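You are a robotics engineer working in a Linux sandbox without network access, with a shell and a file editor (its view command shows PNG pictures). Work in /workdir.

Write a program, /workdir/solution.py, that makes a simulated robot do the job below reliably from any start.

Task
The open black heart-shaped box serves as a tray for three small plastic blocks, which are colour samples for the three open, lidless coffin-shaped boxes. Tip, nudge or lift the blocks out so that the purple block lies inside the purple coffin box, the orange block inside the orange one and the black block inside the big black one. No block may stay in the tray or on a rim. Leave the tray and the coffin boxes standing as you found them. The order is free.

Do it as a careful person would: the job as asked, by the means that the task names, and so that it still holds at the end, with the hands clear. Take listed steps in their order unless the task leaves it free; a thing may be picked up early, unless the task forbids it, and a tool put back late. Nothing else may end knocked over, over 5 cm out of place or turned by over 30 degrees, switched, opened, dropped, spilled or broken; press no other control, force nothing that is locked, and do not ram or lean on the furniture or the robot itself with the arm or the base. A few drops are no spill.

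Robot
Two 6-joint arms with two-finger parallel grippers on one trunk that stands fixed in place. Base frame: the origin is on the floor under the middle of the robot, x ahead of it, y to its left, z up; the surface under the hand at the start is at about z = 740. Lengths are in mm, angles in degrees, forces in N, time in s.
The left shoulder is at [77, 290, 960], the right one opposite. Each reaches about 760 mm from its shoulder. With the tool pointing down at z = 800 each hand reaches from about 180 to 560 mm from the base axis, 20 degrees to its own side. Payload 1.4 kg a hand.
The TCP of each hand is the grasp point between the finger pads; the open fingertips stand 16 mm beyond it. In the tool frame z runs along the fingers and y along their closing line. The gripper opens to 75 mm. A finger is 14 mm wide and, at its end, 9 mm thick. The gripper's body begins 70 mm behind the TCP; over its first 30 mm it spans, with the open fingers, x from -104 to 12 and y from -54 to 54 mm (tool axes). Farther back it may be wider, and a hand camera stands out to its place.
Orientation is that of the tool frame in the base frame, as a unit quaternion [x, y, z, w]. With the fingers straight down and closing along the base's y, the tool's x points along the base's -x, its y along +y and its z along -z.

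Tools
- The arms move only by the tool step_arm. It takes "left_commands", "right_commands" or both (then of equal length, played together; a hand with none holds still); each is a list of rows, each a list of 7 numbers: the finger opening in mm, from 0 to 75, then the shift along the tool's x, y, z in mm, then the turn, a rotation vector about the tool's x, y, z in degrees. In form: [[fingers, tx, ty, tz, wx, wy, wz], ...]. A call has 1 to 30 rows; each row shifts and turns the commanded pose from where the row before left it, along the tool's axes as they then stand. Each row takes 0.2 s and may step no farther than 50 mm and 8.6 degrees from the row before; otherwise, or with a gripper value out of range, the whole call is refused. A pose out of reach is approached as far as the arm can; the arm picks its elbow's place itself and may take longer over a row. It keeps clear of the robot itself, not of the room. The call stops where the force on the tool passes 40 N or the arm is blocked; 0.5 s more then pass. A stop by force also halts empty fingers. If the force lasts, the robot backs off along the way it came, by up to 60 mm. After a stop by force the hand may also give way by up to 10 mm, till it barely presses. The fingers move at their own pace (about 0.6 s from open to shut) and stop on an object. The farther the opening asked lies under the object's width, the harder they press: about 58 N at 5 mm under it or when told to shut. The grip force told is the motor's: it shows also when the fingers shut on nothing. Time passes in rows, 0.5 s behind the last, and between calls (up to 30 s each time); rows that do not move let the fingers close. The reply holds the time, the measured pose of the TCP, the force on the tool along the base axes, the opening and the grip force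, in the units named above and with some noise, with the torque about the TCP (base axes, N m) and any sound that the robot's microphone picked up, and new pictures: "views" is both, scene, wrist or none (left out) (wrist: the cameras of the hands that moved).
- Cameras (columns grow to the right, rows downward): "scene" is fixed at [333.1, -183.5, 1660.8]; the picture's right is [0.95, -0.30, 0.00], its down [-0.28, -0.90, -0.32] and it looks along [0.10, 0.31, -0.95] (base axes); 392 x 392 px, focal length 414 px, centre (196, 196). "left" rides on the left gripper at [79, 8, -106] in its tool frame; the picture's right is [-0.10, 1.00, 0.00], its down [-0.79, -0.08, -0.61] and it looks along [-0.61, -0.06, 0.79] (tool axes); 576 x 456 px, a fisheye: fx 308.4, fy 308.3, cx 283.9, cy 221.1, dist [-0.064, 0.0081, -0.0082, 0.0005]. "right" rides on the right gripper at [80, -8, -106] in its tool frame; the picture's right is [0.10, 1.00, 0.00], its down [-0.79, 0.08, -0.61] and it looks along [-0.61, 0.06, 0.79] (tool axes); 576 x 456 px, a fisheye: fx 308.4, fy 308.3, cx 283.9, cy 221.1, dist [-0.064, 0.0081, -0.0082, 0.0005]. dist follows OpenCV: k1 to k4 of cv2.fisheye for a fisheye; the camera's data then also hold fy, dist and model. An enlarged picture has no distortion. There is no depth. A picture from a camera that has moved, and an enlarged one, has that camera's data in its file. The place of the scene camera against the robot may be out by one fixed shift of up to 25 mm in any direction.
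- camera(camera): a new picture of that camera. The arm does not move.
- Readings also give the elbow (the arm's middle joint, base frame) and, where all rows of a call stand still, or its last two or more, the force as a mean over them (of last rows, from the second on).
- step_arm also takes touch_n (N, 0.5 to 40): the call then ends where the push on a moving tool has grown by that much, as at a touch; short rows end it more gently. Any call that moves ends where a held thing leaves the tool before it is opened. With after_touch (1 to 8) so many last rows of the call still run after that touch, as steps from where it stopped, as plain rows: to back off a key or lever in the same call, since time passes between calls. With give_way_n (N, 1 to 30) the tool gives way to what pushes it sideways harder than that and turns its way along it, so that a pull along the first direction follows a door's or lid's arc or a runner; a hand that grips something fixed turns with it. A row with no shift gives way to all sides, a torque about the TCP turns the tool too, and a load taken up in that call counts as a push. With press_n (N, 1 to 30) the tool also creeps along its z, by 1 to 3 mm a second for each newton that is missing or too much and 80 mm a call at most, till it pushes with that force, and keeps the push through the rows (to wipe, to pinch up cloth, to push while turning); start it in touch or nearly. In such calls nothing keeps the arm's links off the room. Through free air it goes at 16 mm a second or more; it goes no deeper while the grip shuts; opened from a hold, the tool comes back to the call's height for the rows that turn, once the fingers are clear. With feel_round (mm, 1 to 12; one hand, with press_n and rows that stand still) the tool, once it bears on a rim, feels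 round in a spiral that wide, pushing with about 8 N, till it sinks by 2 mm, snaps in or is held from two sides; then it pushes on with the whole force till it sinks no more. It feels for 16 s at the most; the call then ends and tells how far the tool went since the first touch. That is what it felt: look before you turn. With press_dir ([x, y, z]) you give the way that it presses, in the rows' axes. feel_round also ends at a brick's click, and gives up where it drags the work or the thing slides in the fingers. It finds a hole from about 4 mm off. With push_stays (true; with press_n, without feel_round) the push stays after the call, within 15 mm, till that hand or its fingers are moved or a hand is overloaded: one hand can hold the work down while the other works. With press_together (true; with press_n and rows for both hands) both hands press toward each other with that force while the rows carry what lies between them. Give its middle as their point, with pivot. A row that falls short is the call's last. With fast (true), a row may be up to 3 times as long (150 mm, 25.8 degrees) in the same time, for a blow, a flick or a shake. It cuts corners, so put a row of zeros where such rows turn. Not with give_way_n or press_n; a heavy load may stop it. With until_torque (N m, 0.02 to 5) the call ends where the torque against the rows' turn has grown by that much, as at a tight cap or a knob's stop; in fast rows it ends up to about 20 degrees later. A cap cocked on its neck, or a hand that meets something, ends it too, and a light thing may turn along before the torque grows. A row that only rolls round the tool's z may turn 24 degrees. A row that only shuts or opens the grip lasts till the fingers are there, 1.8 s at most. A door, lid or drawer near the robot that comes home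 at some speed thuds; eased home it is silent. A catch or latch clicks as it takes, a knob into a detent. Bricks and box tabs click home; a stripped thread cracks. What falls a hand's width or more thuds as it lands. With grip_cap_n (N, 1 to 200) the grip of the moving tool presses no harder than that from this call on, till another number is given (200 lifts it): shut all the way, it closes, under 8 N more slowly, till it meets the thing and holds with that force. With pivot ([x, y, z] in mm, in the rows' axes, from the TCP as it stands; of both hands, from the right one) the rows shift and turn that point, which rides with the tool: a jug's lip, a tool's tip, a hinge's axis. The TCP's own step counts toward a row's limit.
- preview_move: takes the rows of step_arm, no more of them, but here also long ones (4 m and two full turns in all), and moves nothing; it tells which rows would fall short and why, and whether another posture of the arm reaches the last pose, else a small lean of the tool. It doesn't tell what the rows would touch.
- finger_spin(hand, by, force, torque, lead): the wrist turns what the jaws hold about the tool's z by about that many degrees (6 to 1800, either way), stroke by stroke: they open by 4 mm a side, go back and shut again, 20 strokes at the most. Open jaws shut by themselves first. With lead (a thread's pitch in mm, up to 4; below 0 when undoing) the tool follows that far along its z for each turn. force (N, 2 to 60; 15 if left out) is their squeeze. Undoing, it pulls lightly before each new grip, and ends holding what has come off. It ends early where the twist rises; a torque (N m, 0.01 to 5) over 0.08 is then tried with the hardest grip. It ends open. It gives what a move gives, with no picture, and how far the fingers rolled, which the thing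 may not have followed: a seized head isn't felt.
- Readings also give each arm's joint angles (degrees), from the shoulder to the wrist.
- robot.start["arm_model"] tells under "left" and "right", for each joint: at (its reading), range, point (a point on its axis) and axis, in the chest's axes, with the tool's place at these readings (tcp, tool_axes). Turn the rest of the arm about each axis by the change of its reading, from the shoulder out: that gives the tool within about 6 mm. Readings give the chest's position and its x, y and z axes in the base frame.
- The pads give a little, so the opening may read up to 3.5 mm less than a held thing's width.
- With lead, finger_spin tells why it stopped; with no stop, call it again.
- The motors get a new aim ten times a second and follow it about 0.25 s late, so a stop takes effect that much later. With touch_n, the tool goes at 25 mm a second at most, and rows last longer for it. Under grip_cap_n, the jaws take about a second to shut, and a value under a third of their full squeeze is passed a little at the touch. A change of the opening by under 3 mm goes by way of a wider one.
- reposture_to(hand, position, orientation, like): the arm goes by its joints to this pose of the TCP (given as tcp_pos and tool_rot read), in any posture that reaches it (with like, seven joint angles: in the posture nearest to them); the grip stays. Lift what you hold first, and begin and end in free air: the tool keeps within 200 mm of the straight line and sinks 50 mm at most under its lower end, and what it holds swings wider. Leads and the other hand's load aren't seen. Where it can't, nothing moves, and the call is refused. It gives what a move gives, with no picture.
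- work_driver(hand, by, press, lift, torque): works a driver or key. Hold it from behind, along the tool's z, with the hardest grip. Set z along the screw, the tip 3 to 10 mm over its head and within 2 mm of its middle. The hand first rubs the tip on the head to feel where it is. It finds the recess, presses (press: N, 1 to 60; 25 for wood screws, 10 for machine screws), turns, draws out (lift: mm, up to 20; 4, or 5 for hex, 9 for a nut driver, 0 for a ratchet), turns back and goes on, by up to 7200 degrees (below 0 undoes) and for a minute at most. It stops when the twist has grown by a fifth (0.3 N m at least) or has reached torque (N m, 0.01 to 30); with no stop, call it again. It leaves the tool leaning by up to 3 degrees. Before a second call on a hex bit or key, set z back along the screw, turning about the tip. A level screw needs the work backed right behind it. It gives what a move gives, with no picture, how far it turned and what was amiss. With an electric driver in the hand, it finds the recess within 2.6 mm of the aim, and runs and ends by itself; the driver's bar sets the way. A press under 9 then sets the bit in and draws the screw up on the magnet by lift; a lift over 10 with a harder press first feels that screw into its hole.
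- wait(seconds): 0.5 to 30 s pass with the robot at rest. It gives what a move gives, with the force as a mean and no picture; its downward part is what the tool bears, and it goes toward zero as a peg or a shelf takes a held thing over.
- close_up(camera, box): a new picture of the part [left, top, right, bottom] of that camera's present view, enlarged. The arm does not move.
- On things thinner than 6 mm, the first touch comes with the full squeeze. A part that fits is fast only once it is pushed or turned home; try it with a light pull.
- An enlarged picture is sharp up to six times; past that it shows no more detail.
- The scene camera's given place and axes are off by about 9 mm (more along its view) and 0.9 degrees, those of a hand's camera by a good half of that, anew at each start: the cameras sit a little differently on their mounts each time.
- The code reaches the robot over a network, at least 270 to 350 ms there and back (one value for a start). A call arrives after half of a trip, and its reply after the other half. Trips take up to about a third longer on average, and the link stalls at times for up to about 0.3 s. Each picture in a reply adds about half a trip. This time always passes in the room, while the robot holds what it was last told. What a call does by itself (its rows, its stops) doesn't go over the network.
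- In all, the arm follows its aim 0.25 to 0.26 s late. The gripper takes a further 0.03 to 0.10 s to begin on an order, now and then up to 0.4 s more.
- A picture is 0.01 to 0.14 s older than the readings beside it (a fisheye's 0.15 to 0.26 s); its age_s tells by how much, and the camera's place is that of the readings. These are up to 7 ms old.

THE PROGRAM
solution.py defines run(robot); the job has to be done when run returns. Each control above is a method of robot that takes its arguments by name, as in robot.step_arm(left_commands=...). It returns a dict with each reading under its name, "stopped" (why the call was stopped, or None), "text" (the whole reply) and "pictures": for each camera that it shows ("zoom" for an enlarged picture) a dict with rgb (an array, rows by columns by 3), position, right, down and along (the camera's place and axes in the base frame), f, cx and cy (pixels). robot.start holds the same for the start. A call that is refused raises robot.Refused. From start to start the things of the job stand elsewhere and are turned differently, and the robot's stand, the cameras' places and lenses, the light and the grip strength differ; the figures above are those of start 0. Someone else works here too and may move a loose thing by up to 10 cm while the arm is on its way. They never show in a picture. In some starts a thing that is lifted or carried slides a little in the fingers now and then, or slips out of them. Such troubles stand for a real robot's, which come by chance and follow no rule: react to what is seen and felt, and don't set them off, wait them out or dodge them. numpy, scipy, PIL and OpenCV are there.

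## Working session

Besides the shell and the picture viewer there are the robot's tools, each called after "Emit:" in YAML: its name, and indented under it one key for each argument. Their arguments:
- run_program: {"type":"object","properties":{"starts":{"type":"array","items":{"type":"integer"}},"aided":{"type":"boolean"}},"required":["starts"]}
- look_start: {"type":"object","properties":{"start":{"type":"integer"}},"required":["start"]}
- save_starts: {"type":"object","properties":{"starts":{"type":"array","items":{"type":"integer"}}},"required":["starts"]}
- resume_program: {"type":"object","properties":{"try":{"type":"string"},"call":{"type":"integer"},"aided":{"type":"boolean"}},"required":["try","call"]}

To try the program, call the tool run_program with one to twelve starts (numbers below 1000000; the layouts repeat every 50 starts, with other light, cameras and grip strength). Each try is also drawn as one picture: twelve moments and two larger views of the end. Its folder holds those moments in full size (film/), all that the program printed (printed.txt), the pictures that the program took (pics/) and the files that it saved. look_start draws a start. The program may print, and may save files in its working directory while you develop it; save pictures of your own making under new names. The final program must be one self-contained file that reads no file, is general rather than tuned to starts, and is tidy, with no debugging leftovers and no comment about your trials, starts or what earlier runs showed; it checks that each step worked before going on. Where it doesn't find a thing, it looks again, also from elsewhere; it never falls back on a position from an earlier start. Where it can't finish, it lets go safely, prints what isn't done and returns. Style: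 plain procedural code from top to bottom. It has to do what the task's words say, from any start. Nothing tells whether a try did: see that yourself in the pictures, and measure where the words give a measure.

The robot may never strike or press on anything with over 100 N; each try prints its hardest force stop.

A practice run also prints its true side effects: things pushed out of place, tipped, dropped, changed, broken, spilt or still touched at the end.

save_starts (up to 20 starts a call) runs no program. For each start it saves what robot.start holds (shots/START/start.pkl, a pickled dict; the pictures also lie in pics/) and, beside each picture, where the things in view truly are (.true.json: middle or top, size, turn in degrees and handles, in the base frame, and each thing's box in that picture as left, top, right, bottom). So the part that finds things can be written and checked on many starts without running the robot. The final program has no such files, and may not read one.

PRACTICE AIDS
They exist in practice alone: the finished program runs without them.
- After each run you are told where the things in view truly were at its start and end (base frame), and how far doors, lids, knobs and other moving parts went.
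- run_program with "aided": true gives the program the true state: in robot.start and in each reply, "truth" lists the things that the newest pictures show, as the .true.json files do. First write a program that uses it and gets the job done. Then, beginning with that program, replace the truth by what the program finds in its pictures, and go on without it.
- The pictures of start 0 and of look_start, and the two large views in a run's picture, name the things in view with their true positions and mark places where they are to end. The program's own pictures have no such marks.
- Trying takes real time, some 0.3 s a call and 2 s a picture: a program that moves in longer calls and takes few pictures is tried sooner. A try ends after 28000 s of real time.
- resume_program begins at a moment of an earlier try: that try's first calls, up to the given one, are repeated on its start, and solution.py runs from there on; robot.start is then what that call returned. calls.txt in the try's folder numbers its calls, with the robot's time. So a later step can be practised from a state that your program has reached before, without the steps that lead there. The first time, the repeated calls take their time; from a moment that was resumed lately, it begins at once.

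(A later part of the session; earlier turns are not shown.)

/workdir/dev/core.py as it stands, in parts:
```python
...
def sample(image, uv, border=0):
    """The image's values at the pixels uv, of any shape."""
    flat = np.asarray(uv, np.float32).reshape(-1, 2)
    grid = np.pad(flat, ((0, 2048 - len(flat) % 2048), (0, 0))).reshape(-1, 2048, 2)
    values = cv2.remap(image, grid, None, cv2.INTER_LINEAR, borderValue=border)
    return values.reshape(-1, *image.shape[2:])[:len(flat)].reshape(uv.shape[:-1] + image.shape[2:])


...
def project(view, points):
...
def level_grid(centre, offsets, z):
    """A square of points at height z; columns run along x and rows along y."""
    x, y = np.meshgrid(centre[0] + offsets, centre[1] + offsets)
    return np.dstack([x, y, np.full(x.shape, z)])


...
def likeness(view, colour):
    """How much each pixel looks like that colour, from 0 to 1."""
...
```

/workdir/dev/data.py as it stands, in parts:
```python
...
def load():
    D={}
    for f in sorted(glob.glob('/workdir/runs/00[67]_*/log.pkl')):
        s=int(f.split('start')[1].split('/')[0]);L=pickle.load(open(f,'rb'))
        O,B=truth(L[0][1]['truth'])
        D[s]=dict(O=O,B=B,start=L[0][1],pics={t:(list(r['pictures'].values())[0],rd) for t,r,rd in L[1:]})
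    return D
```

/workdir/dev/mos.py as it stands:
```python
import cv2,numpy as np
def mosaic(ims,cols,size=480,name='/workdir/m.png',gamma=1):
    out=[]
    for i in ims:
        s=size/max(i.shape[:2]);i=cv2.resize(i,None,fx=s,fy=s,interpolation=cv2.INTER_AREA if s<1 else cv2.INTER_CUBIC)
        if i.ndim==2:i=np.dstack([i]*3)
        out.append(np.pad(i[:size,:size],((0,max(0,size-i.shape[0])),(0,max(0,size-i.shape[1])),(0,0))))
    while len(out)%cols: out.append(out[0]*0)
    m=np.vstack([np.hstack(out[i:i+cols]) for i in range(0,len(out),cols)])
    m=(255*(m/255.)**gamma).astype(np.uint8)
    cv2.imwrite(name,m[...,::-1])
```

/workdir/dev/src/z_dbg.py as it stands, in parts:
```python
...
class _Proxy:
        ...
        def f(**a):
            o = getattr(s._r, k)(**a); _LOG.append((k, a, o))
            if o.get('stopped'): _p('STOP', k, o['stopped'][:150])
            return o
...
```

```bash
cd /workdir/dev; cat src/e_job.py src/z_dbg.py
```

```text
# ---------------------------------------------------------------- looking

def raw_view(world, camera, part=None):
    """A new picture, or that part of it enlarged; a hand's camera is given in the tool frame."""
    if part is None:
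        view = make_view(call(world, "camera", camera=camera)["pictures"][camera])
    else:
        view = make_view(call(world, "close_up", camera=camera, box=part)["pictures"]["zoom"])
    if camera == "scene":
        return view
    position, axes = read_pose(world, world["hands"][camera])
    return moved_view(view, axes.T, -axes.T @ position)


def take_view(world, camera, part=None):
    """A new picture with its camera placed in the map."""
    view = raw_view(world, camera, part)
    if camera == "scene":
        return moved_view(view, np.eye(3), [0, 0, world["scene_lift"]])
    hand = world["hands"][camera]
    position, axes = true_pose(world, hand)
    view = moved_view(moved_view(view, *hand["mount"]), axes, position)
    mask_hand(view, position, axes, opening(world, hand))
    return view


def part_around(view, points):
    """The square part of the picture that shows those points."""
    uv, size = project(view, points), np.array(view["free"].shape[::-1])
    half = int(np.clip(np.ptp(uv, axis=0).max() / 2, 28, size.min() / 2))
    middle = np.clip((uv.min(0) + uv.max(0)) / 2, half, size - half).astype(int)
    return [*(middle - half).tolist(), *(middle + half).tolist()]


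def close_up(world, camera, view, spot, radius):
    points = [(*(spot + rot2(a)[:, 0] * radius), z) for a, z in product(range(7), (TABLE, TABLE + 40))]
    return take_view(world, camera, part_around(view, np.array(points)))


def map_box(world, box):
    """Enters the box in the map; the blocks in it move along."""
    old = world["boxes"].get(box["name"], box)
    for block in world["blocks"].values():
        if block["holder"] == box["name"]:
            xy = carried_along(old, box, block["pose"])
            block["pose"] = np.array([*xy, block["pose"][2] + box["pose"][2] - old["pose"][2]])
    world["boxes"][box["name"]] = box


def seek_box(world, camera, view, name):
    """Searches the view for the box and maps it; returns a close-up fitted to it, or None."""
    boxes = world["boxes"]
    others = [box for box in boxes.values() if box["name"] != name]
    if name in boxes:
        centre, radius = boxes[name]["pose"][:2], 140
    else:
        centre, radius = boxes["tray"]["pose"][:2] if "tray" in boxes else WORKPLACE, 330
    sway = (0.01, 0.01, 15) if camera == "scene" else (1, 1, 4)
    tried = []
    for pose in silhouettes(view, name, centre, radius, np.radians(np.arange(0, 360, 15))):
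        if len(tried) == 5 or any(norm(pose[:2] - spot) < 25 for spot in tried):
            continue
        tried.append(pose[:2])
        zoom = close_up(world, camera, view, pose[:2], 85)
        score, box, correction = match_box(zoom, name, pose[:2], others, sway)
        if score > BOX_SEEN:
            map_box(world, box)
            if camera == "scene":
                world["scene_lift"] += correction[1][2]
            return moved_view(zoom, *correction)
    return None


def find_block(world, view, colour, spot, radius, on_table):
    """The likeliest block near the spot: in a box, on a rim or, if asked for, on the table."""
    boxes = list(world["boxes"].values())
    found = [dict(score=0.0)]
    for box in sorted(boxes, key=lambda box: outside(box, spot)):
        if outside(box, spot) < min(radius, 20):
            found.append(match_block(view, colour, boxes, spot, radius, FLOOR, box))
            if found[-1]["score"] > BLOCK_SURE:
                return found[-1]
            if found[-1]["score"] < BLOCK_SEEN:
                block = match_block(view, colour, boxes, spot, radius, TABLE + box["height"])
                if block["score"] and abs(outside(box, block["pose"]) + WALL / 2) < 4:
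                    found.append(block)
    if on_table:
        block = match_block(view, colour, boxes, spot, radius, TABLE)
        if block["score"] and all(outside(box, block["pose"]) > 3 for box in boxes):
            found.append(block)
    return max(found, key=lambda block: block["score"])


def survey(world):
    """Parks both hands and maps the boxes and blocks that the scene camera shows."""
    for hand in world["hands"].values():
        park(world, hand)
    view = take_view(world, "scene")
    earlier = world.setdefault("first_view", view)
    zooms = {name: seek_box(world, "scene", view, name) for name in BOXES}
    view = dict(view, eye=next((zoom["eye"] for zoom in zooms.values() if zoom), view["eye"]))
    world["blocks"], strays = {}, None
    for colour in COLOURS:
        best = dict(score=BLOCK_SEEN)
        for name in sorted(BOXES, key=lambda name: name != (colour if colour in world["placed"] else "tray")):
            if zooms[name] and best["score"] < BLOCK_SURE:
                block = find_block(world, zooms[name], colour, world["boxes"][name]["pose"][:2], 66, False)
                best = max(best, block, key=lambda block: block["score"])
        if best["score"] < BLOCK_SURE and "tray" in world["boxes"]:
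            if strays is None:
                spots = changed_spots(view, earlier, world["boxes"]["tray"]["pose"][:2], 330)
                spots = [spot for spot in spots
                         if all(outside(box, spot) > 0 for box in world["boxes"].values())]
                strays = [(spot, close_up(world, "scene", view, spot, 40)) for spot in spots[:6]]
            for spot, zoom in strays:
                block = find_block(world, zoom, colour, spot, 20, True)
                best = max(best, block, key=lambda block: block["score"])
        if "pose" in best:
            world["blocks"][colour] = best
            (world["placed"].add if best["holder"] == colour else world["placed"].discard)(colour)


def calibrate(world, hand):
    """Finds how the camera sits on the hand from a close-up of the open fingertips."""
    set_fingers(world, hand, 75)
    tips = fingertips(opening(world, hand))
    part = part_around(raw_view(world, hand["side"]), tips["edges"][:, :3] * [1, 1.35, 1])
    view = raw_view(world, hand["side"], part)
    mount = fit(view, [tips], [], np.zeros(3), (0.4, 5, 5), [(0.001, 0.001)], 14, 200)
    if support(moved_view(view, *mount), tips, []) > 0.7:
        hand["mount"], hand["calibrated"] = mount, True


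def align(world, hand):
    """Corrects the hand's pose and the map by a picture; returns it and the boxes it confirms."""
    view = take_view(world, hand["side"])
    position = true_pose(world, hand)[0]
    boxes = sorted(world["boxes"].values(), key=lambda box: outside(box, position))
    if not boxes:
        return view, []
    sway, play, radius = ((1.5, 5, 5), (1.5, 1), 30) if hand["aligned"] else ((3, 12, 12), (4, 2), 70)
    plays = [(6, 3)] + [play] * (len(boxes) - 1)
    best = (0.0, [], None)
    for anchor in [None, *boxes]:
        slide = np.zeros(3)
        if anchor is not None:
            poses = silhouettes(view, anchor["name"], anchor["pose"][:2], radius, anchor["pose"][2:])
            if not poses:
                continue
            slide[:2] = anchor["pose"][:2] - poses[0][:2]
        trial = [dict(box) for box in boxes]
        turn, shift = fit(moved_view(view, np.eye(3), slide), trial, trial, position + slide,
                          sway, plays, 16, 150)
        correction = (turn, turn @ slide + shift)
        scores = [support(moved_view(view, *correction), box, trial) for box in trial]
        seen = [box for box, score in zip(trial, scores) if score > BOX_SEEN]
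        if seen and sum(scores) > best[0]:
            best = (sum(scores), seen, correction)
        if len(seen) >= 2 and scores[0] > 0.75:
            break
    _, seen, correction = best
    if seen:
        hand["shift"] = hand["shift"] + correction[0] @ position + correction[1] - position
        hand["turn"], hand["aligned"] = correction[0] @ hand["turn"], True
        view = moved_view(view, *correction)
    for box in seen:
        map_box(world, box)
    return view, [box["name"] for box in seen]


def look(world, hand, name):
    """Aligns the hand and finds the named box (None: any) again; returns the view, or None."""
    view, seen = align(world, hand)
    if name is not None and name not in seen and seek_box(world, hand["side"], view, name):
        view, seen = align(world, hand)
    return view if name in seen or (seen and name is None) else None


def look_down_on(world, hand, spot, swing, height):
    """Takes the hand over the spot, as upright as it can, turned by swing degrees."""
    way = spot - hand["model"]["point"][0][:2]
    heading = np.degrees(np.arctan2(way[1], way[0])) + swing
    options = list(product((0, 40, 80, 120, 160), range(10, 45, 5)))
    positions = np.array([[*(spot - back * unit(way)), TABLE + height] for back, _ in options])
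    frames = tool_axes([(heading, pitch, 0) for _, pitch in options])
    fits = np.flatnonzero(shortfall(hand, positions, frames) == 0)
    return len(fits) > 0 and travel(world, hand, positions[fits[0]], frames[fits[0]])


def take_up(world, hand):
    """Makes this the working hand: parks the other, calibrates its camera and aligns it."""
    for other in world["hands"].values():
        if other is not hand:
            park(world, other)
    for swing in (0, -30, 30):
        if hand["calibrated"] and hand["aligned"]:
            break
        spot = world["boxes"]["tray"]["pose"][:2] if "tray" in world["boxes"] else WORKPLACE
        if look_down_on(world, hand, spot, swing, 160):
            if not hand["calibrated"]:
                calibrate(world, hand)
            view, _ = align(world, hand)
            for name in BOXES:
                if name not in world["boxes"]:
                    seek_box(world, hand["side"], view, name)
    return hand["aligned"]


def confirm_block(world, hand, colour):
    """Checks the mapped block with the hand's camera; returns False if it has to be sought anew.

    The scene camera's word stands where a wall hides the block, and once it has looked again.
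    """
    view = look(world, hand, world["blocks"][colour]["holder"])
    if view is None:
        return False
    block = world["blocks"][colour]
    zoom = close_up(world, hand["side"], view, block["pose"][:2], 45)
    shown = in_sight(zoom, corners(block, block["height"])[None], world["boxes"].values()).all()
    found = find_block(world, zoom, colour, block["pose"][:2], 25, block["holder"] is None)
    if found["score"] > (BLOCK_SEEN if shown else BLOCK_SURE):
        world["blocks"][colour] = found
        return True
    return not shown or world["tries"][colour] > 1


def search_by_hand(world, hand, colour):
    """Looks into each box from several sides for a block that the scene camera does not show."""
    for swing, name in product((0, -60, 60), dict.fromkeys(("tray", colour, *BOXES))):
        if name in world["boxes"] and look_down_on(world, hand, world["boxes"][name]["pose"][:2], swing, 120):
            view = look(world, hand, name)
            if view is not None:
                spot = world["boxes"][name]["pose"][:2]
                block = find_block(world, close_up(world, hand["side"], view, spot, 66), colour, spot, 66, False)
                if block["score"] > BLOCK_SEEN:
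                    world["blocks"][colour] = block
                    return True
    return False


# ---------------------------------------------------------------- the job

def obstacles(world, colour):
    return [*world["boxes"].values(), *(b for c, b in world["blocks"].items() if c != colour)]


def stands_over(world, hand, plan):
    position, axes = true_pose(world, hand)
    return norm(position - plan["above"]) < 20 and norm(rotvec(axes @ plan["axes"].T)) < 0.3


def lower(world, hand, plan, name, stops, within):
    """Comes straight down to the planned pose in the named box (None: outside the boxes).

    At each of the stops (mm over the pose) a picture tells where the tool and the box truly are.
    Returns whether the tool has got there.
    """
    anchor, position, up = world["boxes"].get(name), plan["position"], way_up(plan["axes"])
    move(world, hand, plan["above"], plan["axes"], within=2.5, pace=8)
    for height in (*stops, 0, 0):
        move(world, hand, position + height * up, plan["axes"], within=0.7 * within, pace=6)
        _, seen = align(world, hand)
        if anchor is not None:
            if name not in seen:
                return False
            position = np.r_[carried_along(anchor, world["boxes"][name], plan["position"]), position[2]]
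        error = true_pose(world, hand)[0] - position - height * up
        if norm(error[:2]) > 9 or error[2] > 6:
            return False
        if height == 0 and np.abs(error).max() < within:
            return True
        if height > 0 and norm(error[:2]) > 0.7 * within:
            move(world, hand, position + height * up, plan["axes"], within=0.7 * within, pace=6)
    return np.abs(error).max() < within + 2


def pick(world, hand, colour, grasp):
    """Grasps and lifts the block; returns its corners in the tool frame, or None."""
    for _ in range(3):
        hand["fingers"] = grasp["width"]
        if not travel(world, hand, grasp["above"], grasp["axes"]) or not confirm_block(world, hand, colour):
            return None
        block = world["blocks"][colour]
        grasp = plan_grasp(hand, block, obstacles(world, colour), true_pose(world, hand)[1])
        if grasp is None or block["holder"] == colour:
            return None
        if stands_over(world, hand, grasp):
            break
    set_fingers(world, hand, grasp["width"])
    if not lower(world, hand, grasp, block["holder"], [15], 2.5):
        return None
    set_fingers(world, hand, 0)
    if not holds_block(world, hand):
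        set_fingers(world, hand, grasp["width"])
        return None
    del world["blocks"][colour]
    rise(world, hand)
    return grasp["held"] if holds_block(world, hand) else None


def put(world, hand, held, name):
    """Carries the held block into the named box and lets go; returns whether it did."""
    looked = False
    for _ in range(8):
        if not holds_block(world, hand):
            return False
        release = plan_release(hand, held, world["boxes"][name], obstacles(world, None),
                               true_pose(world, hand)[1])
        if release is None:
            return False
        if looked and stands_over(world, hand, release):
            if lower(world, hand, release, name, [], 4) and holds_block(world, hand):
                set_fingers(world, hand, release["width"])
                rise(world, hand)
                return True
            looked = False
        elif travel(world, hand, release["above"], release["axes"]):
            looked = look(world, hand, name) is not None
            if not looked and look_down_on(world, hand, world["boxes"]["tray"]["pose"][:2], 0, 110):
                if look(world, hand, name) is None:
                    return False
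    return False


def transfer(world, colour):
    """Moves one block into its box, with the first hand that can; returns whether it did."""
    for hand in world["hands"].values():
        if not take_up(world, hand) or "tray" not in world["boxes"] or colour not in world["boxes"]:
            continue
        if colour not in world["blocks"] and not search_by_hand(world, hand, colour):
            continue
        if world["blocks"][colour]["holder"] == colour:
            return True
        things, axes = obstacles(world, colour), true_pose(world, hand)[1]
        grasp = plan_grasp(hand, world["blocks"][colour], things, axes)
        if grasp and plan_release(hand, grasp["held"], world["boxes"][colour], things, axes):
            held = pick(world, hand, colour, grasp)
            if held is None:
                return False
            if put(world, hand, held, colour):
                return True
            if holds_block(world, hand) and not put(world, hand, held, "tray"):
                set_down(world, hand)
            return False
    return False


def set_down(world, hand):
    """Lets go of a held block just over the rims, above where the tray was last seen."""
    if holds_block(world, hand):
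        look_down_on(world, hand, world["boxes"]["tray"]["pose"][:2], 0, CARRY - TABLE + 16)
        set_fingers(world, hand, 40)


def make_hand(start, side):
    model = dict(start["arm_model"][side], chest=np.array(start["chest position"]),
                 chest_axes=np.transpose(start["chest axes"]))
    aim = (np.array(start[side + "_tcp_pos"]), Rotation.from_quat(start[side + "_tool_rot"]).as_matrix())
    return dict(side=side, model=model, aim=aim, fingers=75.0, parked=False, shift=np.zeros(3),
                turn=np.eye(3), aligned=False, mount=(np.eye(3), np.zeros(3)), calibrated=False)


def run(robot):
    world = dict(robot=robot, readings=dict(robot.start), boxes={}, blocks={}, placed=set(), scene_lift=0.0,
                 tries=dict.fromkeys(COLOURS, 0), hands={side: make_hand(robot.start, side) for side in SIDES})
    while True:
        survey(world)
        todo = [colour for colour in COLOURS if colour not in world["placed"] and world["tries"][colour] < 6]
        if not todo:
            break
        for colour in sorted(todo, key=world["tries"].get):
            world["tries"][colour] += 1
            if not transfer(world, colour):
                break
            world["placed"].add(colour)
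    for colour in COLOURS:
        if colour not in world["placed"]:
            print(f"Not done: the {colour} block is not in its coffin box.")
        elif colour in world["blocks"]:
            print(f"The {colour} block is seen in its coffin box.")
        else:
            print(f"The {colour} block was let go inside its coffin box and is seen nowhere else.")


# ======== development logging
import pickle as _pk, time as _time, traceback as _tb
np.set_printoptions(precision=1, suppress=True, linewidth=200)
_LOG = []; _W = {}
class _Proxy:
    def __init__(s, r): s._r = r; s.start = r.start; s.Refused = r.Refused
    def __getattr__(s, k):
        def f(**a):
            o = getattr(s._r, k)(**a); _LOG.append((k, a, o))
            if o.get('stopped'): _p('STOP', k, o['stopped'][:150])
            return o
        return f
_LINES = []
def _p(*a):
    t = _W['w']['readings'].get('clock', 0) if _W else 0
    _LINES.append('%d|%.0f ' % (len(_LOG), t) + ' '.join(str(x) for x in a))
    if _W.get('echo'): print(_LINES[-1])
def _pose(b): return '(%.0f %.0f %.0f)' % (*b['pose'][:2], np.degrees(b['pose'][2]) % 360)
def _ang(R):
    e = Rotation.from_matrix(R @ np.diag([-1., 1, -1])).as_euler('ZYX', degrees=True); return '[%.0f %.0f %.0f]' % (e[0], -e[1], e[2])
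def _wrap(name, show):
    f = globals()[name]
    def g(*a, **k):
        t = _time.process_time(); n = len(_LOG)
        if a and isinstance(a[0], dict) and 'robot' in a[0]: _W['w'] = a[0]
        _W['pre' + name] = (a[1]['shift'].copy(), a[1]['turn'].copy()) if name == 'align' else n
        o = f(*a, **k); s = show(o, *a, **k)
        if s: _p(name, s, '%.1fs' % (_time.process_time() - t))
        return o
    globals()[name] = g
_sup = support; _SC = []
def support(v, t, b):
    s = _sup(v, t, b); _SC.append('%s%.2f' % (t.get('name', 'f')[0], s)); return s
def _sc():
    s = ' '.join(_SC[-20:]); _SC.clear(); return s
_wrap('seek_box', lambda o, w, c, v, n: '%s %s %s lift %.0f | %s' % (c, n, _pose(w['boxes'][n]) if o else 'NONE', w['scene_lift'], _sc()))
_wrap('find_block', lambda o, w, v, c, s, r, t: '%s near %s %.2f %s' % (c, s, o['score'], '%s h%d z%d %s' % (o['holder'], o['height'], o['base'], _pose(o)) if 'pose' in o else ''))
_wrap('calibrate', lambda o, w, h: '%s %s %s %s' % (h['calibrated'], h['mount'][1], np.degrees(rotvec(h['mount'][0])), _sc()))
_wrap('align', lambda o, w, h: '%s d%s by%s r%s at%s | %s' % (h['side'][0], h['shift'], h['shift'] - _W['prealign'][0], np.degrees(rotvec(h['turn'])), true_pose(w, h)[0], _sc()))
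def _room(o, b, things):
    p = o['position'] + both_fingers(FINGER_POINTS, o['width']) @ o['axes'].T; r = []
    for t in (b, *things):
        s = side_room(t, p, b['holder']); v = p[:, 2] - t['base'] - t['height']; r.append(np.where(np.minimum(s, v) > 0, np.hypot(s, v), np.maximum(s, v)).min())
    return 'room %.1f %.1f tip %.1f held %s cost %.1f' % (r[0], min(r[1:]), p[:, 2].min() - b['base'], o['held'].mean(0)[::2], o['cost'])
_wrap('plan_grasp', lambda o, h, b, t, n: '%s %s w%.0f %s' % (o['position'], _ang(o['axes']), o['width'], _room(o, b, t)) if o else 'NONE')
_wrap('plan_release', lambda o, h, held, *a: '%s %s cost %.1f fall %.0f' % (o['position'], _ang(o['axes']), o['cost'], o['position'][2] + (held @ o['axes'][2]).min() - FLOOR) if o else 'NONE')
_wrap('move', lambda o, w, h, p, R, **k: '%s %s n%d err%s %.1fdeg F%s' % ('' if o else 'FAIL', p, len(_LOG) - _W['premove'], true_pose(w, h)[0] - p, np.degrees(norm(rotvec(true_pose(w, h)[1] @ R.T))), np.round(w['readings'][h['side'] + '_force'])))
_wrap('set_fingers', lambda o, w, h, x: '%.0f -> %.1f' % (x, opening(w, h)))
for _n in ('lower', 'put', 'transfer', 'search_by_hand'): _wrap(_n, lambda o, *a: '%s %s' % ('OK' if o else 'FAILED', [x for x in a if isinstance(x, str)]))
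_wrap('pick', lambda o, *a: '%s %s' % ('OK' if o is not None else 'FAILED', a[2]))
_wrap('survey', lambda o, w: str(sorted(w['placed'])))
import copy as _copy
_SNAP = {}; _al = align
def align(w, h):
    s = _copy.deepcopy({k: v for k, v in w.items() if k not in ('robot', 'first_view', 'readings')}); s['readings'] = {k: v for k, v in w['readings'].items() if k != 'pictures'}
    n = len(_LOG); o = _al(w, h)
    _SNAP[n + 1] = dict(world=s, side=h['side'], reply=_LOG[n][2], pose=true_pose(w, h), seen=o[1], boxes=_copy.deepcopy(w['boxes']), hand=_copy.deepcopy(h)); return o
_FB = []; _fb = find_block
def find_block(w, v, c, s, r, t):
    o = _fb(w, v, c, s, r, t)
    _FB.append(dict(n=len(_LOG), view=dict(v, maps={}, rgb=v['rgb'].astype(np.uint8), free=v['free'].astype(np.uint8)), colour=c, spot=s, radius=r, on_table=t, boxes=_copy.deepcopy(w['boxes']), found=_copy.deepcopy(o))); return o
_run = run
def run(robot):
    try: _run(_Proxy(robot))
    except Exception: _LINES.append(_tb.format_exc()); raise
    finally:
        open('trace.txt', 'w').write('\n'.join(_LINES) + '\n'); _pk.dump((robot.start, _LOG), open('log.pkl', 'wb')); _pk.dump(_FB, open('fb.pkl', 'wb')); _pk.dump(_SNAP, open('snap.pkl', 'wb'))
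        print('fails:', [l.split(' ', 1)[1][:30] for l in _LINES if 'FAILED' in l or 'STOP' in l][:8])
```

```bash
cd /workdir/dev; ls; ls ../runs | tail -30; cat pv2.py; cat tr.sh; cat > fb1.py <<'E'
import pickle,sys,glob,numpy as np
from core import *
np.set_printoptions(precision=1,suppress=True,linewidth=200)
for d in sorted(glob.glob('../runs/01[34]_*')):
    try: fb=pickle.load(open(d+'/fb.pkl','rb'))
    except Exception as e: print(d,e); continue
    print(d.split('/')[-1], ' '.join('%d:%s%s%.2f%s'%(f['n'],f['colour'][0],'S' if f['view']['eye'][2]>1500 else 'H',f['found']['score'],'/%s%d'%(f['found']['holder'][0] if f['found']['holder'] else '-',f['found']['height']) if 'pose' in f['found'] else '') for f in fb))
E
OMP_NUM_THREADS=1 python fb1.py
```

```text
al.py
al_011.pkl
ba.py
baf.py
blk.py
build.sh
core.py
data.py
e1.py
e2.py
e3.py
e4.py
fits.pkl
full.py
j1.py
j2.py
j3.py
j4.py
kin.py
mk0.py
mos.py
probe.pkl
pv.py
pv2.py
r1.py
r2.py
r3.py
rp.py
s009.pkl
shapes0.pkl
shapes1.pkl
src
t1.py
t10.py
t11.py
t12.py
t2.py
t3.py
t4.py
t5.py
t6.py
t7.py
t8.py
t9.py
tr.sh
v1.py
v2.py
vis.py
x1_tail.py
002_start1
004_start1
006_start27
007_start0
007_start14
007_start33
007_start5
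007_start8
008_start0
009_start0
010_start0
011_start27
012_start27
013_start27
014_start50
014_start55
014_start58
014_start62
014_start64
014_start83
import sys,pickle,glob,numpy as np
from mos import *
ims=[]
for spec in sys.argv[1:]:
    tag,ns=spec.split(':');run=glob.glob('/workdir/runs/%s'%tag)[0];st,L=pickle.load(open(run+'/log.pkl','rb'))
    for n in ns.split(','):
        crop=n.endswith('c');k,a,o=L[int(n.rstrip('c'))-1];im=list(o['pictures'].values())[0]['rgb']
        ims.append(im[110:310,190:390] if crop else im)
mosaic(ims,min(len(ims),4),380,gamma=.8)
#!/bin/sh
# brief trace
grep -v -e ' move  ' -e 'seek_box scene' -e set_fingers -e ' OK ' $(ls -d /workdir/runs/$1)/trace.txt | cut -c1-${2:-150} | sed -e 's/ [0-9.]*s$//' -e 's/  */ /g'
../runs/013_start27 [Errno 2] No such file or directory: '../runs/013_start27/fb.pkl'
014_start50 7:pS0.98/t10 7:oS0.98/t10 7:bS0.97/t10 15:pH0.98/t10 35:oH0.99/t10 60:bH0.94/t10 104:pS0.98/p10 104:oS0.98/o10 104:bS0.98/b10
014_start55 7:pS0.98/t10 7:oS0.99/t10 7:bS0.97/t10 15:pH0.98/t10 38:oH0.00/t10 45:pS0.99/p10 45:oS0.99/t10 45:bS0.97/t10 48:bH0.94/t10 72:oH0.69/t26 75:oH0.98/t10 78:oH0.98/t10 102:pS0.99/p10 102:oS0.98/o10 102:bS0.93/b10
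014_start58 7:pS0.98/t10 7:oS0.98/t10 7:bS0.97/t10 15:pH0.98/t10 49:oH0.97/t10 71:bH0.91/t10 106:pS0.73/p26 106:pS0.00 106:pS0.00 106:pS0.00 108:pS0.00 108:pS0.00 108:oS0.98/o10 108:bS0.62/b26 108:bS0.20/t13 108:bS0.36/p13 108:bS0.38/-26 108:bS0.03/-13 108:bS0.07/t13
014_start62 7:pS0.97/t10 7:oS0.98/t10 7:bS0.97/t10 15:pH0.98/t10 43:oH0.97/t10 63:bH0.92/t10 88:pS0.91/p10 88:oS0.98/o10 88:bS0.94/t10 91:bH0.97/t10 127:pS0.91/p10 127:oS0.98/o10 127:bS0.97/b10
014_start64 7:pS0.98/t10 7:oS0.98/t10 7:bS0.98/t10 15:pH0.98/t10 42:oH0.98/t10 70:bH0.88/t10 98:pS0.98/p10 98:oS0.98/o10 98:bS0.93/b10
014_start83 7:pS0.98/t10 7:oS0.99/t10 7:bS0.97/t10 16:pH0.98/t10 43:oH0.00/t10 50:pS0.82/p13 50:oS0.98/t10 50:bS0.97/t10 53:bH0.92/t10 84:oH0.99/t10 117:pS0.80/p13 117:oS0.96/o10 117:bS0.30/b10 117:bS0.25/t13 117:bS0.29/p26 117:bS0.39/o13
```

```bash
cd /workdir/dev; cat > fb2.py <<'E'
import pickle,sys,glob,numpy as np
from core import *
np.set_printoptions(precision=1,suppress=True,linewidth=200)
def load(tag):
    fb=pickle.load(open('../runs/%s/fb.pkl'%tag,'rb'))
    for f in fb:
        f['view']['rgb']=f['view']['rgb'].astype(np.float32); f['view']['free']=f['view']['free'].astype(np.float32)
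    return fb
if __name__=='__main__':
  for d in sorted(glob.glob('../runs/014_*')):
    for f in load(d.split('/')[-1]):
        if f['colour']!='black' and (f['found']['score']>0.6 or f['view']['eye'][2]<1500):
            v=f['view']; p=f['found']['pose'][:2] if f['found']['score']>0.75 else f['spot']
            rgb=cv2.GaussianBlur(v['rgb'],(0,0),.7); grey=rgb.min(2); white=rgb[grey>=np.percentile(grey,92)].mean(0)+1
            g=level_grid(p,np.arange(-2,3.),753); uv=project(v,g)
            print(d[-2:],f['n'],f['colour'],'S' if v['eye'][2]>1500 else 'H','%.2f'%f['found']['score'],'rgb',sample(v['rgb'],uv).mean((0,1)),'white',white,'like %.2f'%sample(likeness(v,f['colour']),uv).mean())
E
OMP_NUM_THREADS=1 python fb2.py
```

```text
50 7 purple S 0.98 rgb [101.4  73.4 167.2] white [235.5 237.3 227.4] like 1.00
50 7 orange S 0.98 rgb [233.4 124.4  56.3] white [235.5 237.3 227.4] like 1.00
50 15 purple H 0.98 rgb [101.2  54.7 180.5] white [243.3 242.2 236.3] like 1.00
50 35 orange H 0.99 rgb [254.7 149.6  58.2] white [214.1 205.1 191. ] like 1.00
50 104 purple S 0.98 rgb [ 89.7  71.7 141.8] white [232.9 235.8 230.9] like 1.00
50 104 orange S 0.98 rgb [218.3 108.4  48.7] white [227.2 222.7 207.7] like 1.00
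55 7 purple S 0.98 rgb [100.4  65.5 171.2] white [243.7 244.1 232.2] like 1.00
55 7 orange S 0.99 rgb [249.4 129.3  46.4] white [243.7 244.1 232.2] like 1.00
55 15 purple H 0.98 rgb [ 87.7  47.  157.5] white [197.2 198.  191.5] like 1.00
55 38 orange H 0.00 rgb [220.1 198.1 146.6] white [211.  206.1 194.5] like 0.00
55 45 purple S 0.99 rgb [ 96.2  64.7 167.2] white [252.9 254.7 248.9] like 1.00
55 45 orange S 0.99 rgb [241.  123.   43.7] white [235.9 236.  223.2] like 1.00
55 72 orange H 0.69 rgb [232.4 175.4 114. ] white [205.9 199.9 187.3] like 0.28
55 75 orange H 0.98 rgb [245.  140.1  58.6] white [180.8 174.6 162.2] like 1.00
55 78 orange H 0.98 rgb [229.  158.   90.5] white [193.9 186.9 173.5] like 0.84
55 102 purple S 0.99 rgb [ 96.8  64.9 168.4] white [252.3 254.4 248.4] like 1.00
55 102 orange S 0.98 rgb [244.3 118.6  39.9] white [240.6 235.6 219.4] like 1.00
58 7 purple S 0.98 rgb [ 86.6  57.7 161.6] white [214.3 222.1 215.5] like 1.00
58 7 orange S 0.98 rgb [225.7 118.7  44. ] white [214.3 222.1 215.5] like 1.00
58 15 purple H 0.98 rgb [ 65.3  36.  133.6] white [155.8 162.4 160. ] like 1.00
58 49 orange H 0.97 rgb [225.3 132.9  53.9] white [162.7 161.8 156. ] like 1.00
58 106 purple S 0.73 rgb [16.8  9.6 38.9] white [206.8 212.7 209.9] like 1.00
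58 108 orange S 0.98 rgb [192.   94.9  36.8] white [196.1 200.2 191.4] like 1.00
62 7 purple S 0.97 rgb [ 77.1  57.8 145.1] white [184.9 195.  194.2] like 1.00
62 7 orange S 0.98 rgb [189.6 101.9  47.1] white [184.9 195.  194.2] like 1.00
62 15 purple H 0.98 rgb [ 82.4  48.3 176.2] white [205.8 222.2 225.4] like 1.00
62 43 orange H 0.97 rgb [247.1 161.   76.2] white [176.5 174.9 170.5] like 1.00
62 88 purple S 0.91 rgb [ 71.7  57.1 136.4] white [215.2 224.8 228.2] like 1.00
62 88 orange S 0.98 rgb [174.7  92.8  48.5] white [180.7 186.3 182.6] like 1.00
62 127 purple S 0.91 rgb [ 71.5  57.1 135.4] white [215.5 225.7 229.4] like 1.00
62 127 orange S 0.98 rgb [176.   93.2  48.7] white [181.6 187.3 183.7] like 1.00
64 7 purple S 0.98 rgb [ 69.6  40.4 113.7] white [194.9 187.1 171.4] like 1.00
64 7 orange S 0.98 rgb [179.9  82.3  22.4] white [194.9 187.1 171.4] like 1.00
64 15 purple H 0.98 rgb [ 95.4  48.8 156.3] white [244.8 236.2 214. ] like 1.00
64 42 orange H 0.98 rgb [254.6 153.2  68.3] white [180.5 164.8 142.1] like 1.00
64 98 purple S 0.98 rgb [ 73.   45.5 118.5] white [203.1 197.4 182.1] like 1.00
64 98 orange S 0.98 rgb [162.3  73.4  31.6] white [174.4 161.5 145.1] like 1.00
83 7 purple S 0.98 rgb [ 82.7  58.3 158.9] white [204.9 217.5 217.3] like 1.00
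83 7 orange S 0.99 rgb [206.2 110.5  44.6] white [204.9 217.5 217.3] like 1.00
83 16 purple H 0.98 rgb [ 80.2  45.4 159.8] white [219.9 229.4 224.6] like 1.00
83 43 orange H 0.00 rgb [254.7 254.2 186.3] white [247.7 247.  234.8] like 0.00
83 50 purple S 0.82 rgb [ 85.6  66.7 156.7] white [227.  237.8 241.5] like 1.00
83 50 orange S 0.98 rgb [189.7 100.4  40.1] white [190.2 203.  202.3] like 1.00
83 84 orange H 0.99 rgb [254.7 175.4  83.1] white [230.6 230.3 223.7] like 0.99
83 117 purple S 0.80 rgb [ 85.8  66.9 157.4] white [227.6 238.1 241.9] like 1.00
83 117 orange S 0.96 rgb [174.7  86.9  33.7] white [185.1 193.1 187.9] like 1.00
```

```bash
cd /workdir/dev; for s in 50 55 58 62 64 83; do echo == $s; grep -e plan_grasp -e plan_release -e 'pick ' -e 'put ' ../runs/014_start$s/trace.txt | awk '/plan_grasp/{g=$0} /plan_release/{r=$0} /pick OK/{print g} /put OK/{print r, $NF, $(NF-1)}' | cut -c1-130 | sed -e 's/  */ /g'; done
```

```text
== 50
15|49 plan_grasp [493.8 17.3 763.3] [-40 25 4] w29 room 4.1 4.2 tip 1.0 held [-0.6 17.5] cost -0.2 8.6s
27|91 plan_release [571. 87.8 791.1] [-39 20 4] cost -3.8 fall 25 2.4s 6.0s ['purple']
35|119 plan_grasp [469.9 -5.1 762.8] [-47 26 -2] w20 room 2.6 2.4 tip 1.2 held [-2.9 17.9] cost 1.2 7.7s
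50|164 plan_release [339.2 -72.3 787.2] [-59 11 -1] cost -4.6 fall 19 2.0s 4.8s ['orange']
60|196 plan_grasp [469.3 20.2 763.7] [-44 12 1] w27 room 7.0 7.2 tip 3.0 held [ 6.2 14.7] cost -3.7 7.7s
90|279 plan_release [577.6 -75.3 779.6] [-31 40 0] cost -5.3 fall 11 2.2s 11.5s ['black']
== 55
15|52 plan_grasp [505.7 46.2 763.7] [-41 25 5] w29 room 4.6 4.4 tip 1.0 held [-1.2 18.2] cost 0.0 8.7s
28|96 plan_release [614. 91.4 790.8] [-40 29 4] cost -3.6 fall 26 2.4s 6.1s ['purple']
48|173 plan_grasp [478.3 52.5 761.7] [-51 8 0] w27 room 5.6 5.6 tip 1.7 held [-1.1 14. ] cost -3.0 8.0s
58|208 plan_release [586.1 -37.7 771.9] [-51 35 6] cost -5.5 fall 7 2.6s 6.2s ['black']
78|278 plan_grasp [483.4 24.2 762.5] [-42 24 -2] w20 room 2.6 1.9 tip 1.0 held [-3.6 17.5] cost 1.3 8.2s
89|317 plan_release [372.3 -60.3 790.3] [-1 -0 0] cost -4.3 fall 20 2.3s 5.6s ['orange']
== 58
15|52 plan_grasp [577.3 32.2 763.3] [-47 24 3] w25 room 4.0 3.4 tip 1.2 held [-1.8 17.7] cost 0.4 9.6s
34|108 plan_release [662.8 92.3 791.8] [-47 42 3] cost -3.1 fall 28 2.5s 6.1s ['purple']
49|152 plan_grasp [550.1 7.2 762.9] [-50 27 -2] w20 room 2.5 2.4 tip 1.2 held [-2.9 18.1] cost 1.4 9.1s
61|192 plan_release [447. -38.9 786.8] [-52 14 2] cost -4.6 fall 19 2.3s 6.6s ['orange']
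71|225 plan_grasp [551.8 32.6 762.7] [-47 19 3] w26 room 5.5 5.3 tip 1.0 held [ 8.2 12.7] cost -1.9 8.4s
92|285 plan_release [637.7 -66.1 809.9] [-40 53 2] cost -1.1 fall 41 2.0s 7.4s ['black']
== 62
15|51 plan_grasp [520. 17.7 763.6] [-43 26 5] w29 room 4.5 4.4 tip 1.0 held [-0.9 18. ] cost -0.1 10.1s
30|101 plan_release [599. 108.1 786.7] [-41 31 2] cost -4.1 fall 22 2.5s 6.3s ['purple']
43|141 plan_grasp [495.3 -3.5 763.7] [-50 26 -2] w20 room 3.4 3.2 tip 2.1 held [-2.3 18.5] cost 0.8 9.0s
53|177 plan_release [365.9 -64.4 778. ] [-46 13 -0] cost -2.6 fall 10 2.5s 6.4s ['orange']
91|305 plan_grasp [528.1 21.8 762.8] [-47 30 3] w23 room 1.2 1.3 tip 1.0 held [-3.2 19.1] cost 2.9 9.4s
111|363 plan_release [601.2 -31.3 791.3] [-41 45 -0] cost -3.0 fall 29 2.6s 7.8s ['black']
== 64
15|51 plan_grasp [538.5 -19.7 763.7] [-42 26 5] w29 room 4.5 4.4 tip 1.0 held [-0.6 18. ] cost -0.0 10.2s
27|93 plan_release [624.8 60.1 787.6] [-45 30 2] cost -4.1 fall 23 2.5s 6.1s ['purple']
42|139 plan_grasp [514.4 -42.2 762.6] [-50 24 -2] w20 room 2.1 2.0 tip 1.0 held [-3.2 17.4] cost 1.5 8.6s
58|192 plan_release [ 333.9 -152.3 786.9] [-11 14 -1] cost -4.5 fall 20 2.6s 6.5s ['orange']
70|233 plan_grasp [515.3 -18.7 761.8] [-52 16 -0] w27 room 6.4 6.4 tip 1.0 held [ 8.9 11.7] cost -3.1 8.6s
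84|279 plan_release [ 602.4 -117.2 800.5] [-41 49 0] cost -2.2 fall 32 2.4s 6.0s ['black']
== 83
16|53 plan_grasp [562.9 47.9 763.3] [-42 26 4] w27 room 4.1 4.1 tip 1.1 held [-1.1 17.8] cost -0.0 10.0s
32|103 plan_release [632.9 145.5 790.7] [-42 34 -0] cost -3.5 fall 27 2.6s 6.3s ['purple']
53|185 plan_grasp [535.8 51.3 763. ] [-42 17 1] w24 room 4.7 4.6 tip 1.9 held [ 2.7 14.9] cost -1.8 9.2s
75|252 plan_release [636.9 -24.5 799.2] [-34 48 2] cost -2.3 fall 33 2.2s 9.6s ['black']
84|283 plan_grasp [537.4 23.2 763.1] [-41 26 -3] w20 room 3.1 3.0 tip 1.4 held [-2.8 18.1] cost 0.7 9.7s
104|341 plan_release [417.1 -64.8 777.2] [-43 12 -3] cost -2.6 fall 9 2.4s 6.1s ['orange']
```

```bash
cd /workdir/dev; cat t12.py; cat data.py | head -50; cat j4.py; cat build.sh; cat mos.py
```

```text
from full import *
import full,pickle,sys
from data import truth
import json
full._W.update(echo=1,w=dict(readings={}))
for s in eval(sys.argv[1]):
    st=pickle.load(open('/workdir/shots/%d/start.pkl'%s,'rb'));T=[]
    import glob
    for f in glob.glob('/workdir/shots/%d/**/*.true.json'%s,recursive=True):
        t=json.load(open(f));T+=t['things'] if isinstance(t,dict) else t
    O,_=truth(T);boxes={k:make_box(k,[*t['centre'][:2],np.radians(t['yaw'])]) for k,t in O.items()};tr=boxes['tray'];y=tr['pose'][2]+np.pi/2
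    B={c:make_block(c,BLOCK_SIZES[0],FLOOR,[*(tr['pose'][:2]+rot2(y)@uv),y],'tray') for c,uv in(('purple',(19.8,18.4)),('orange',(19.8,-21.2)),('black',(-9.9,-1.4)))}
    h=make_hand(st,'left');h['shift']=np.array([-3.,0,0]);print(s,tr['pose'])
    for c in COLOURS:
        b=B.pop(c);th=[*boxes.values(),*B.values()];g=plan_grasp(h,b,th,tool_axes([-35,15,0]))
        if g and c in boxes: plan_release(h,g['held'],boxes[c],th,g['axes'])
import pickle,glob,numpy as np,json
def truth(T):
    T=T['things'] if isinstance(T,dict) else T
    O={};B=[]
    for t in T:
        if t['name']=='heart box':O['tray']=t
        if t['name']=='coffin box':O['black']=t
        if t['name']=='small coffin box':O['purple' if t['size'][1]>112 else 'orange']=t
        if t['name'].startswith('broken'):B.append(t)
    return O,B
def load():
    D={}
    for f in sorted(glob.glob('/workdir/runs/00[67]_*/log.pkl')):
        s=int(f.split('start')[1].split('/')[0]);L=pickle.load(open(f,'rb'))
        O,B=truth(L[0][1]['truth'])
        D[s]=dict(O=O,B=B,start=L[0][1],pics={t:(list(r['pictures'].values())[0],rd) for t,r,rd in L[1:]})
    return D
import glob,json,numpy as np
from data import truth
for s in range(50):
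    T=[]
    for f in glob.glob('/workdir/shots/%d/**/*.true.json'%s,recursive=True):
        t=json.load(open(f));T+=t['things'] if isinstance(t,dict) else t
    if not T: continue
    O,_=truth(T)
    print(s,' '.join('%s(%.0f %.0f %.0f)'%(k[0],*O[k]['centre'][:2],O[k]['yaw']) for k in('tray','black','purple','orange') if k in O), 'dist L %.0f R %.0f'%tuple(np.hypot(O['black']['centre'][0]-60,O['black']['centre'][1]-y) for y in(300,-300)) if 'black' in O else '')
cd /workdir/dev/src
cat a_head.py b_view.py c_plan.py d_move.py e_job.py > ../core.py
cat ../core.py z_dbg.py > ../full.py
if [ "$1" = final ]; then cp ../core.py /workdir/solution.py; else cp ../full.py /workdir/solution.py; fi
import cv2,numpy as np
def mosaic(ims,cols,size=480,name='/workdir/m.png',gamma=1):
    out=[]
    for i in ims:
        s=size/max(i.shape[:2]);i=cv2.resize(i,None,fx=s,fy=s,interpolation=cv2.INTER_AREA if s<1 else cv2.INTER_CUBIC)
        if i.ndim==2:i=np.dstack([i]*3)
        out.append(np.pad(i[:size,:size],((0,max(0,size-i.shape[0])),(0,max(0,size-i.shape[1])),(0,0))))
    while len(out)%cols: out.append(out[0]*0)
    m=np.vstack([np.hstack(out[i:i+cols]) for i in range(0,len(out),cols)])
    m=(255*(m/255.)**gamma).astype(np.uint8)
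    cv2.imwrite(name,m[...,::-1])
```

```bash
cd /workdir; ls runs/014_start62; python - <<'E'
import json,glob
for f in sorted(glob.glob('/workdir/shots/0/*.true.json')+glob.glob('/workdir/shots/0/*/*.true.json'))[:1]:
    print(f); print(open(f).read()[:2500])
E
```

```text
calls.txt
fb.pkl
film
film.png
log.pkl
pics
printed.txt
snap.pkl
solution.py
trace.txt
/workdir/shots/0/pics/000_left.true.json
{"time_s": 0.0, "things": [{"name": "broken-off print support", "centre": [488.0, 49.0, 748.0], "size": [26.0, 13.0, 10.0], "yaw": -45.0, "tilt": 0, "foot_top_z": [743.0, 753.0], "box": [230, 224, 249, 243]}, {"name": "coffin box", "centre": [620.0, -65.0, 759.0], "size": [75.0, 128.0, 38.0], "yaw": 49.0, "tilt": 0, "foot_top_z": [740.0, 778.0], "box": [213, 276, 218, 299]}, {"name": "broken-off print support", "centre": [523.0, 42.0, 748.0], "size": [26.0, 13.0, 10.0], "yaw": -45.0, "tilt": 0, "foot_top_z": [743.0, 753.0], "box": [230, 243, 248, 261]}, {"name": "small coffin box", "centre": [588.0, 123.0, 755.0], "size": [54.0, 113.0, 31.0], "yaw": -135.0, "tilt": 0, "foot_top_z": [740.0, 771.0], "box": [267, 251, 326, 311]}, {"name": "broken-off print support", "centre": [495.0, 14.0, 748.0], "size": [26.0, 13.0, 10.0], "yaw": -45.0, "tilt": 0, "foot_top_z": [743.0, 753.0], "box": [213, 228, 227, 247]}, {"name": "small coffin box", "centre": [371.0, -61.0, 755.0], "size": [54.0, 111.0, 31.0], "yaw": 31.0, "tilt": 0, "foot_top_z": [740.0, 771.0], "box": [108, 129, 184, 203]}, {"name": "heart box", "centre": [496.0, 43.0, 761.0], "size": [125.0, 118.0, 42.0], "yaw": -135.0, "tilt": 0, "foot_top_z": [740.0, 782.0], "box": [211, 200, 270, 288]}, {"name": "tuck of the large white mailer box", "centre": [551.0, -196.0, 806.0], "handles": [[550.0, -187.0, 804.0]], "moves": "turns",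 "axis": [-1.0, -0.05, 0.0], "pivot": [551.0, -205.0, 807.0], "now": 86.0, "shut_open": [0.0, 90.0], "box": [79, 253, 118, 306]}, {"name": "right dust flap of the large white mailer box", "centre": [467.0, -364.0, 844.0], "handles": [[454.0, -366.0, 862.0]], "moves": "turns", "axis": [0.05, -1.0, 0.0], "pivot": [480.0, -365.0, 827.0], "now": 125.0, "shut_open": [0.0, 200.0], "box": [3, 254, 38, 268]}, {"name": "lid of the large white mailer box", "centre": [554.0, -256.0, 817.0], "handles": [[551.0, -204.0, 806.0]], "moves": "turns", "axis": [-1.0, -0.05, 0.0], "pivot": [556.0, -307.0, 830.0], "now": 192.4, "shut_open": [0.0, 205.0], "box": [38, 248, 115, 325]}, {"name": "steel rod", "centre": [563.0, -142.0, 744.0], "size": [20.0, 99.0, 8.0], "yaw": -135.0, "tilt": 0, "foot_top_z": [740.0, 748.0], "box": [138, 253, 159, 275]}, {"name": "small coffin box lid", "centre": [128.0, -407.0, 745.0], "size": [54.0, 113.0, 11.0], "yaw": -135.0, "tilt": 0, "foot_top_z": [740.0, 751.0], "box": [-22, 86, -8, 111]}, {"name": "sticky note pack", "centre": [676.0, 167.0, 744.0], "size": [69.0, 84.0
```

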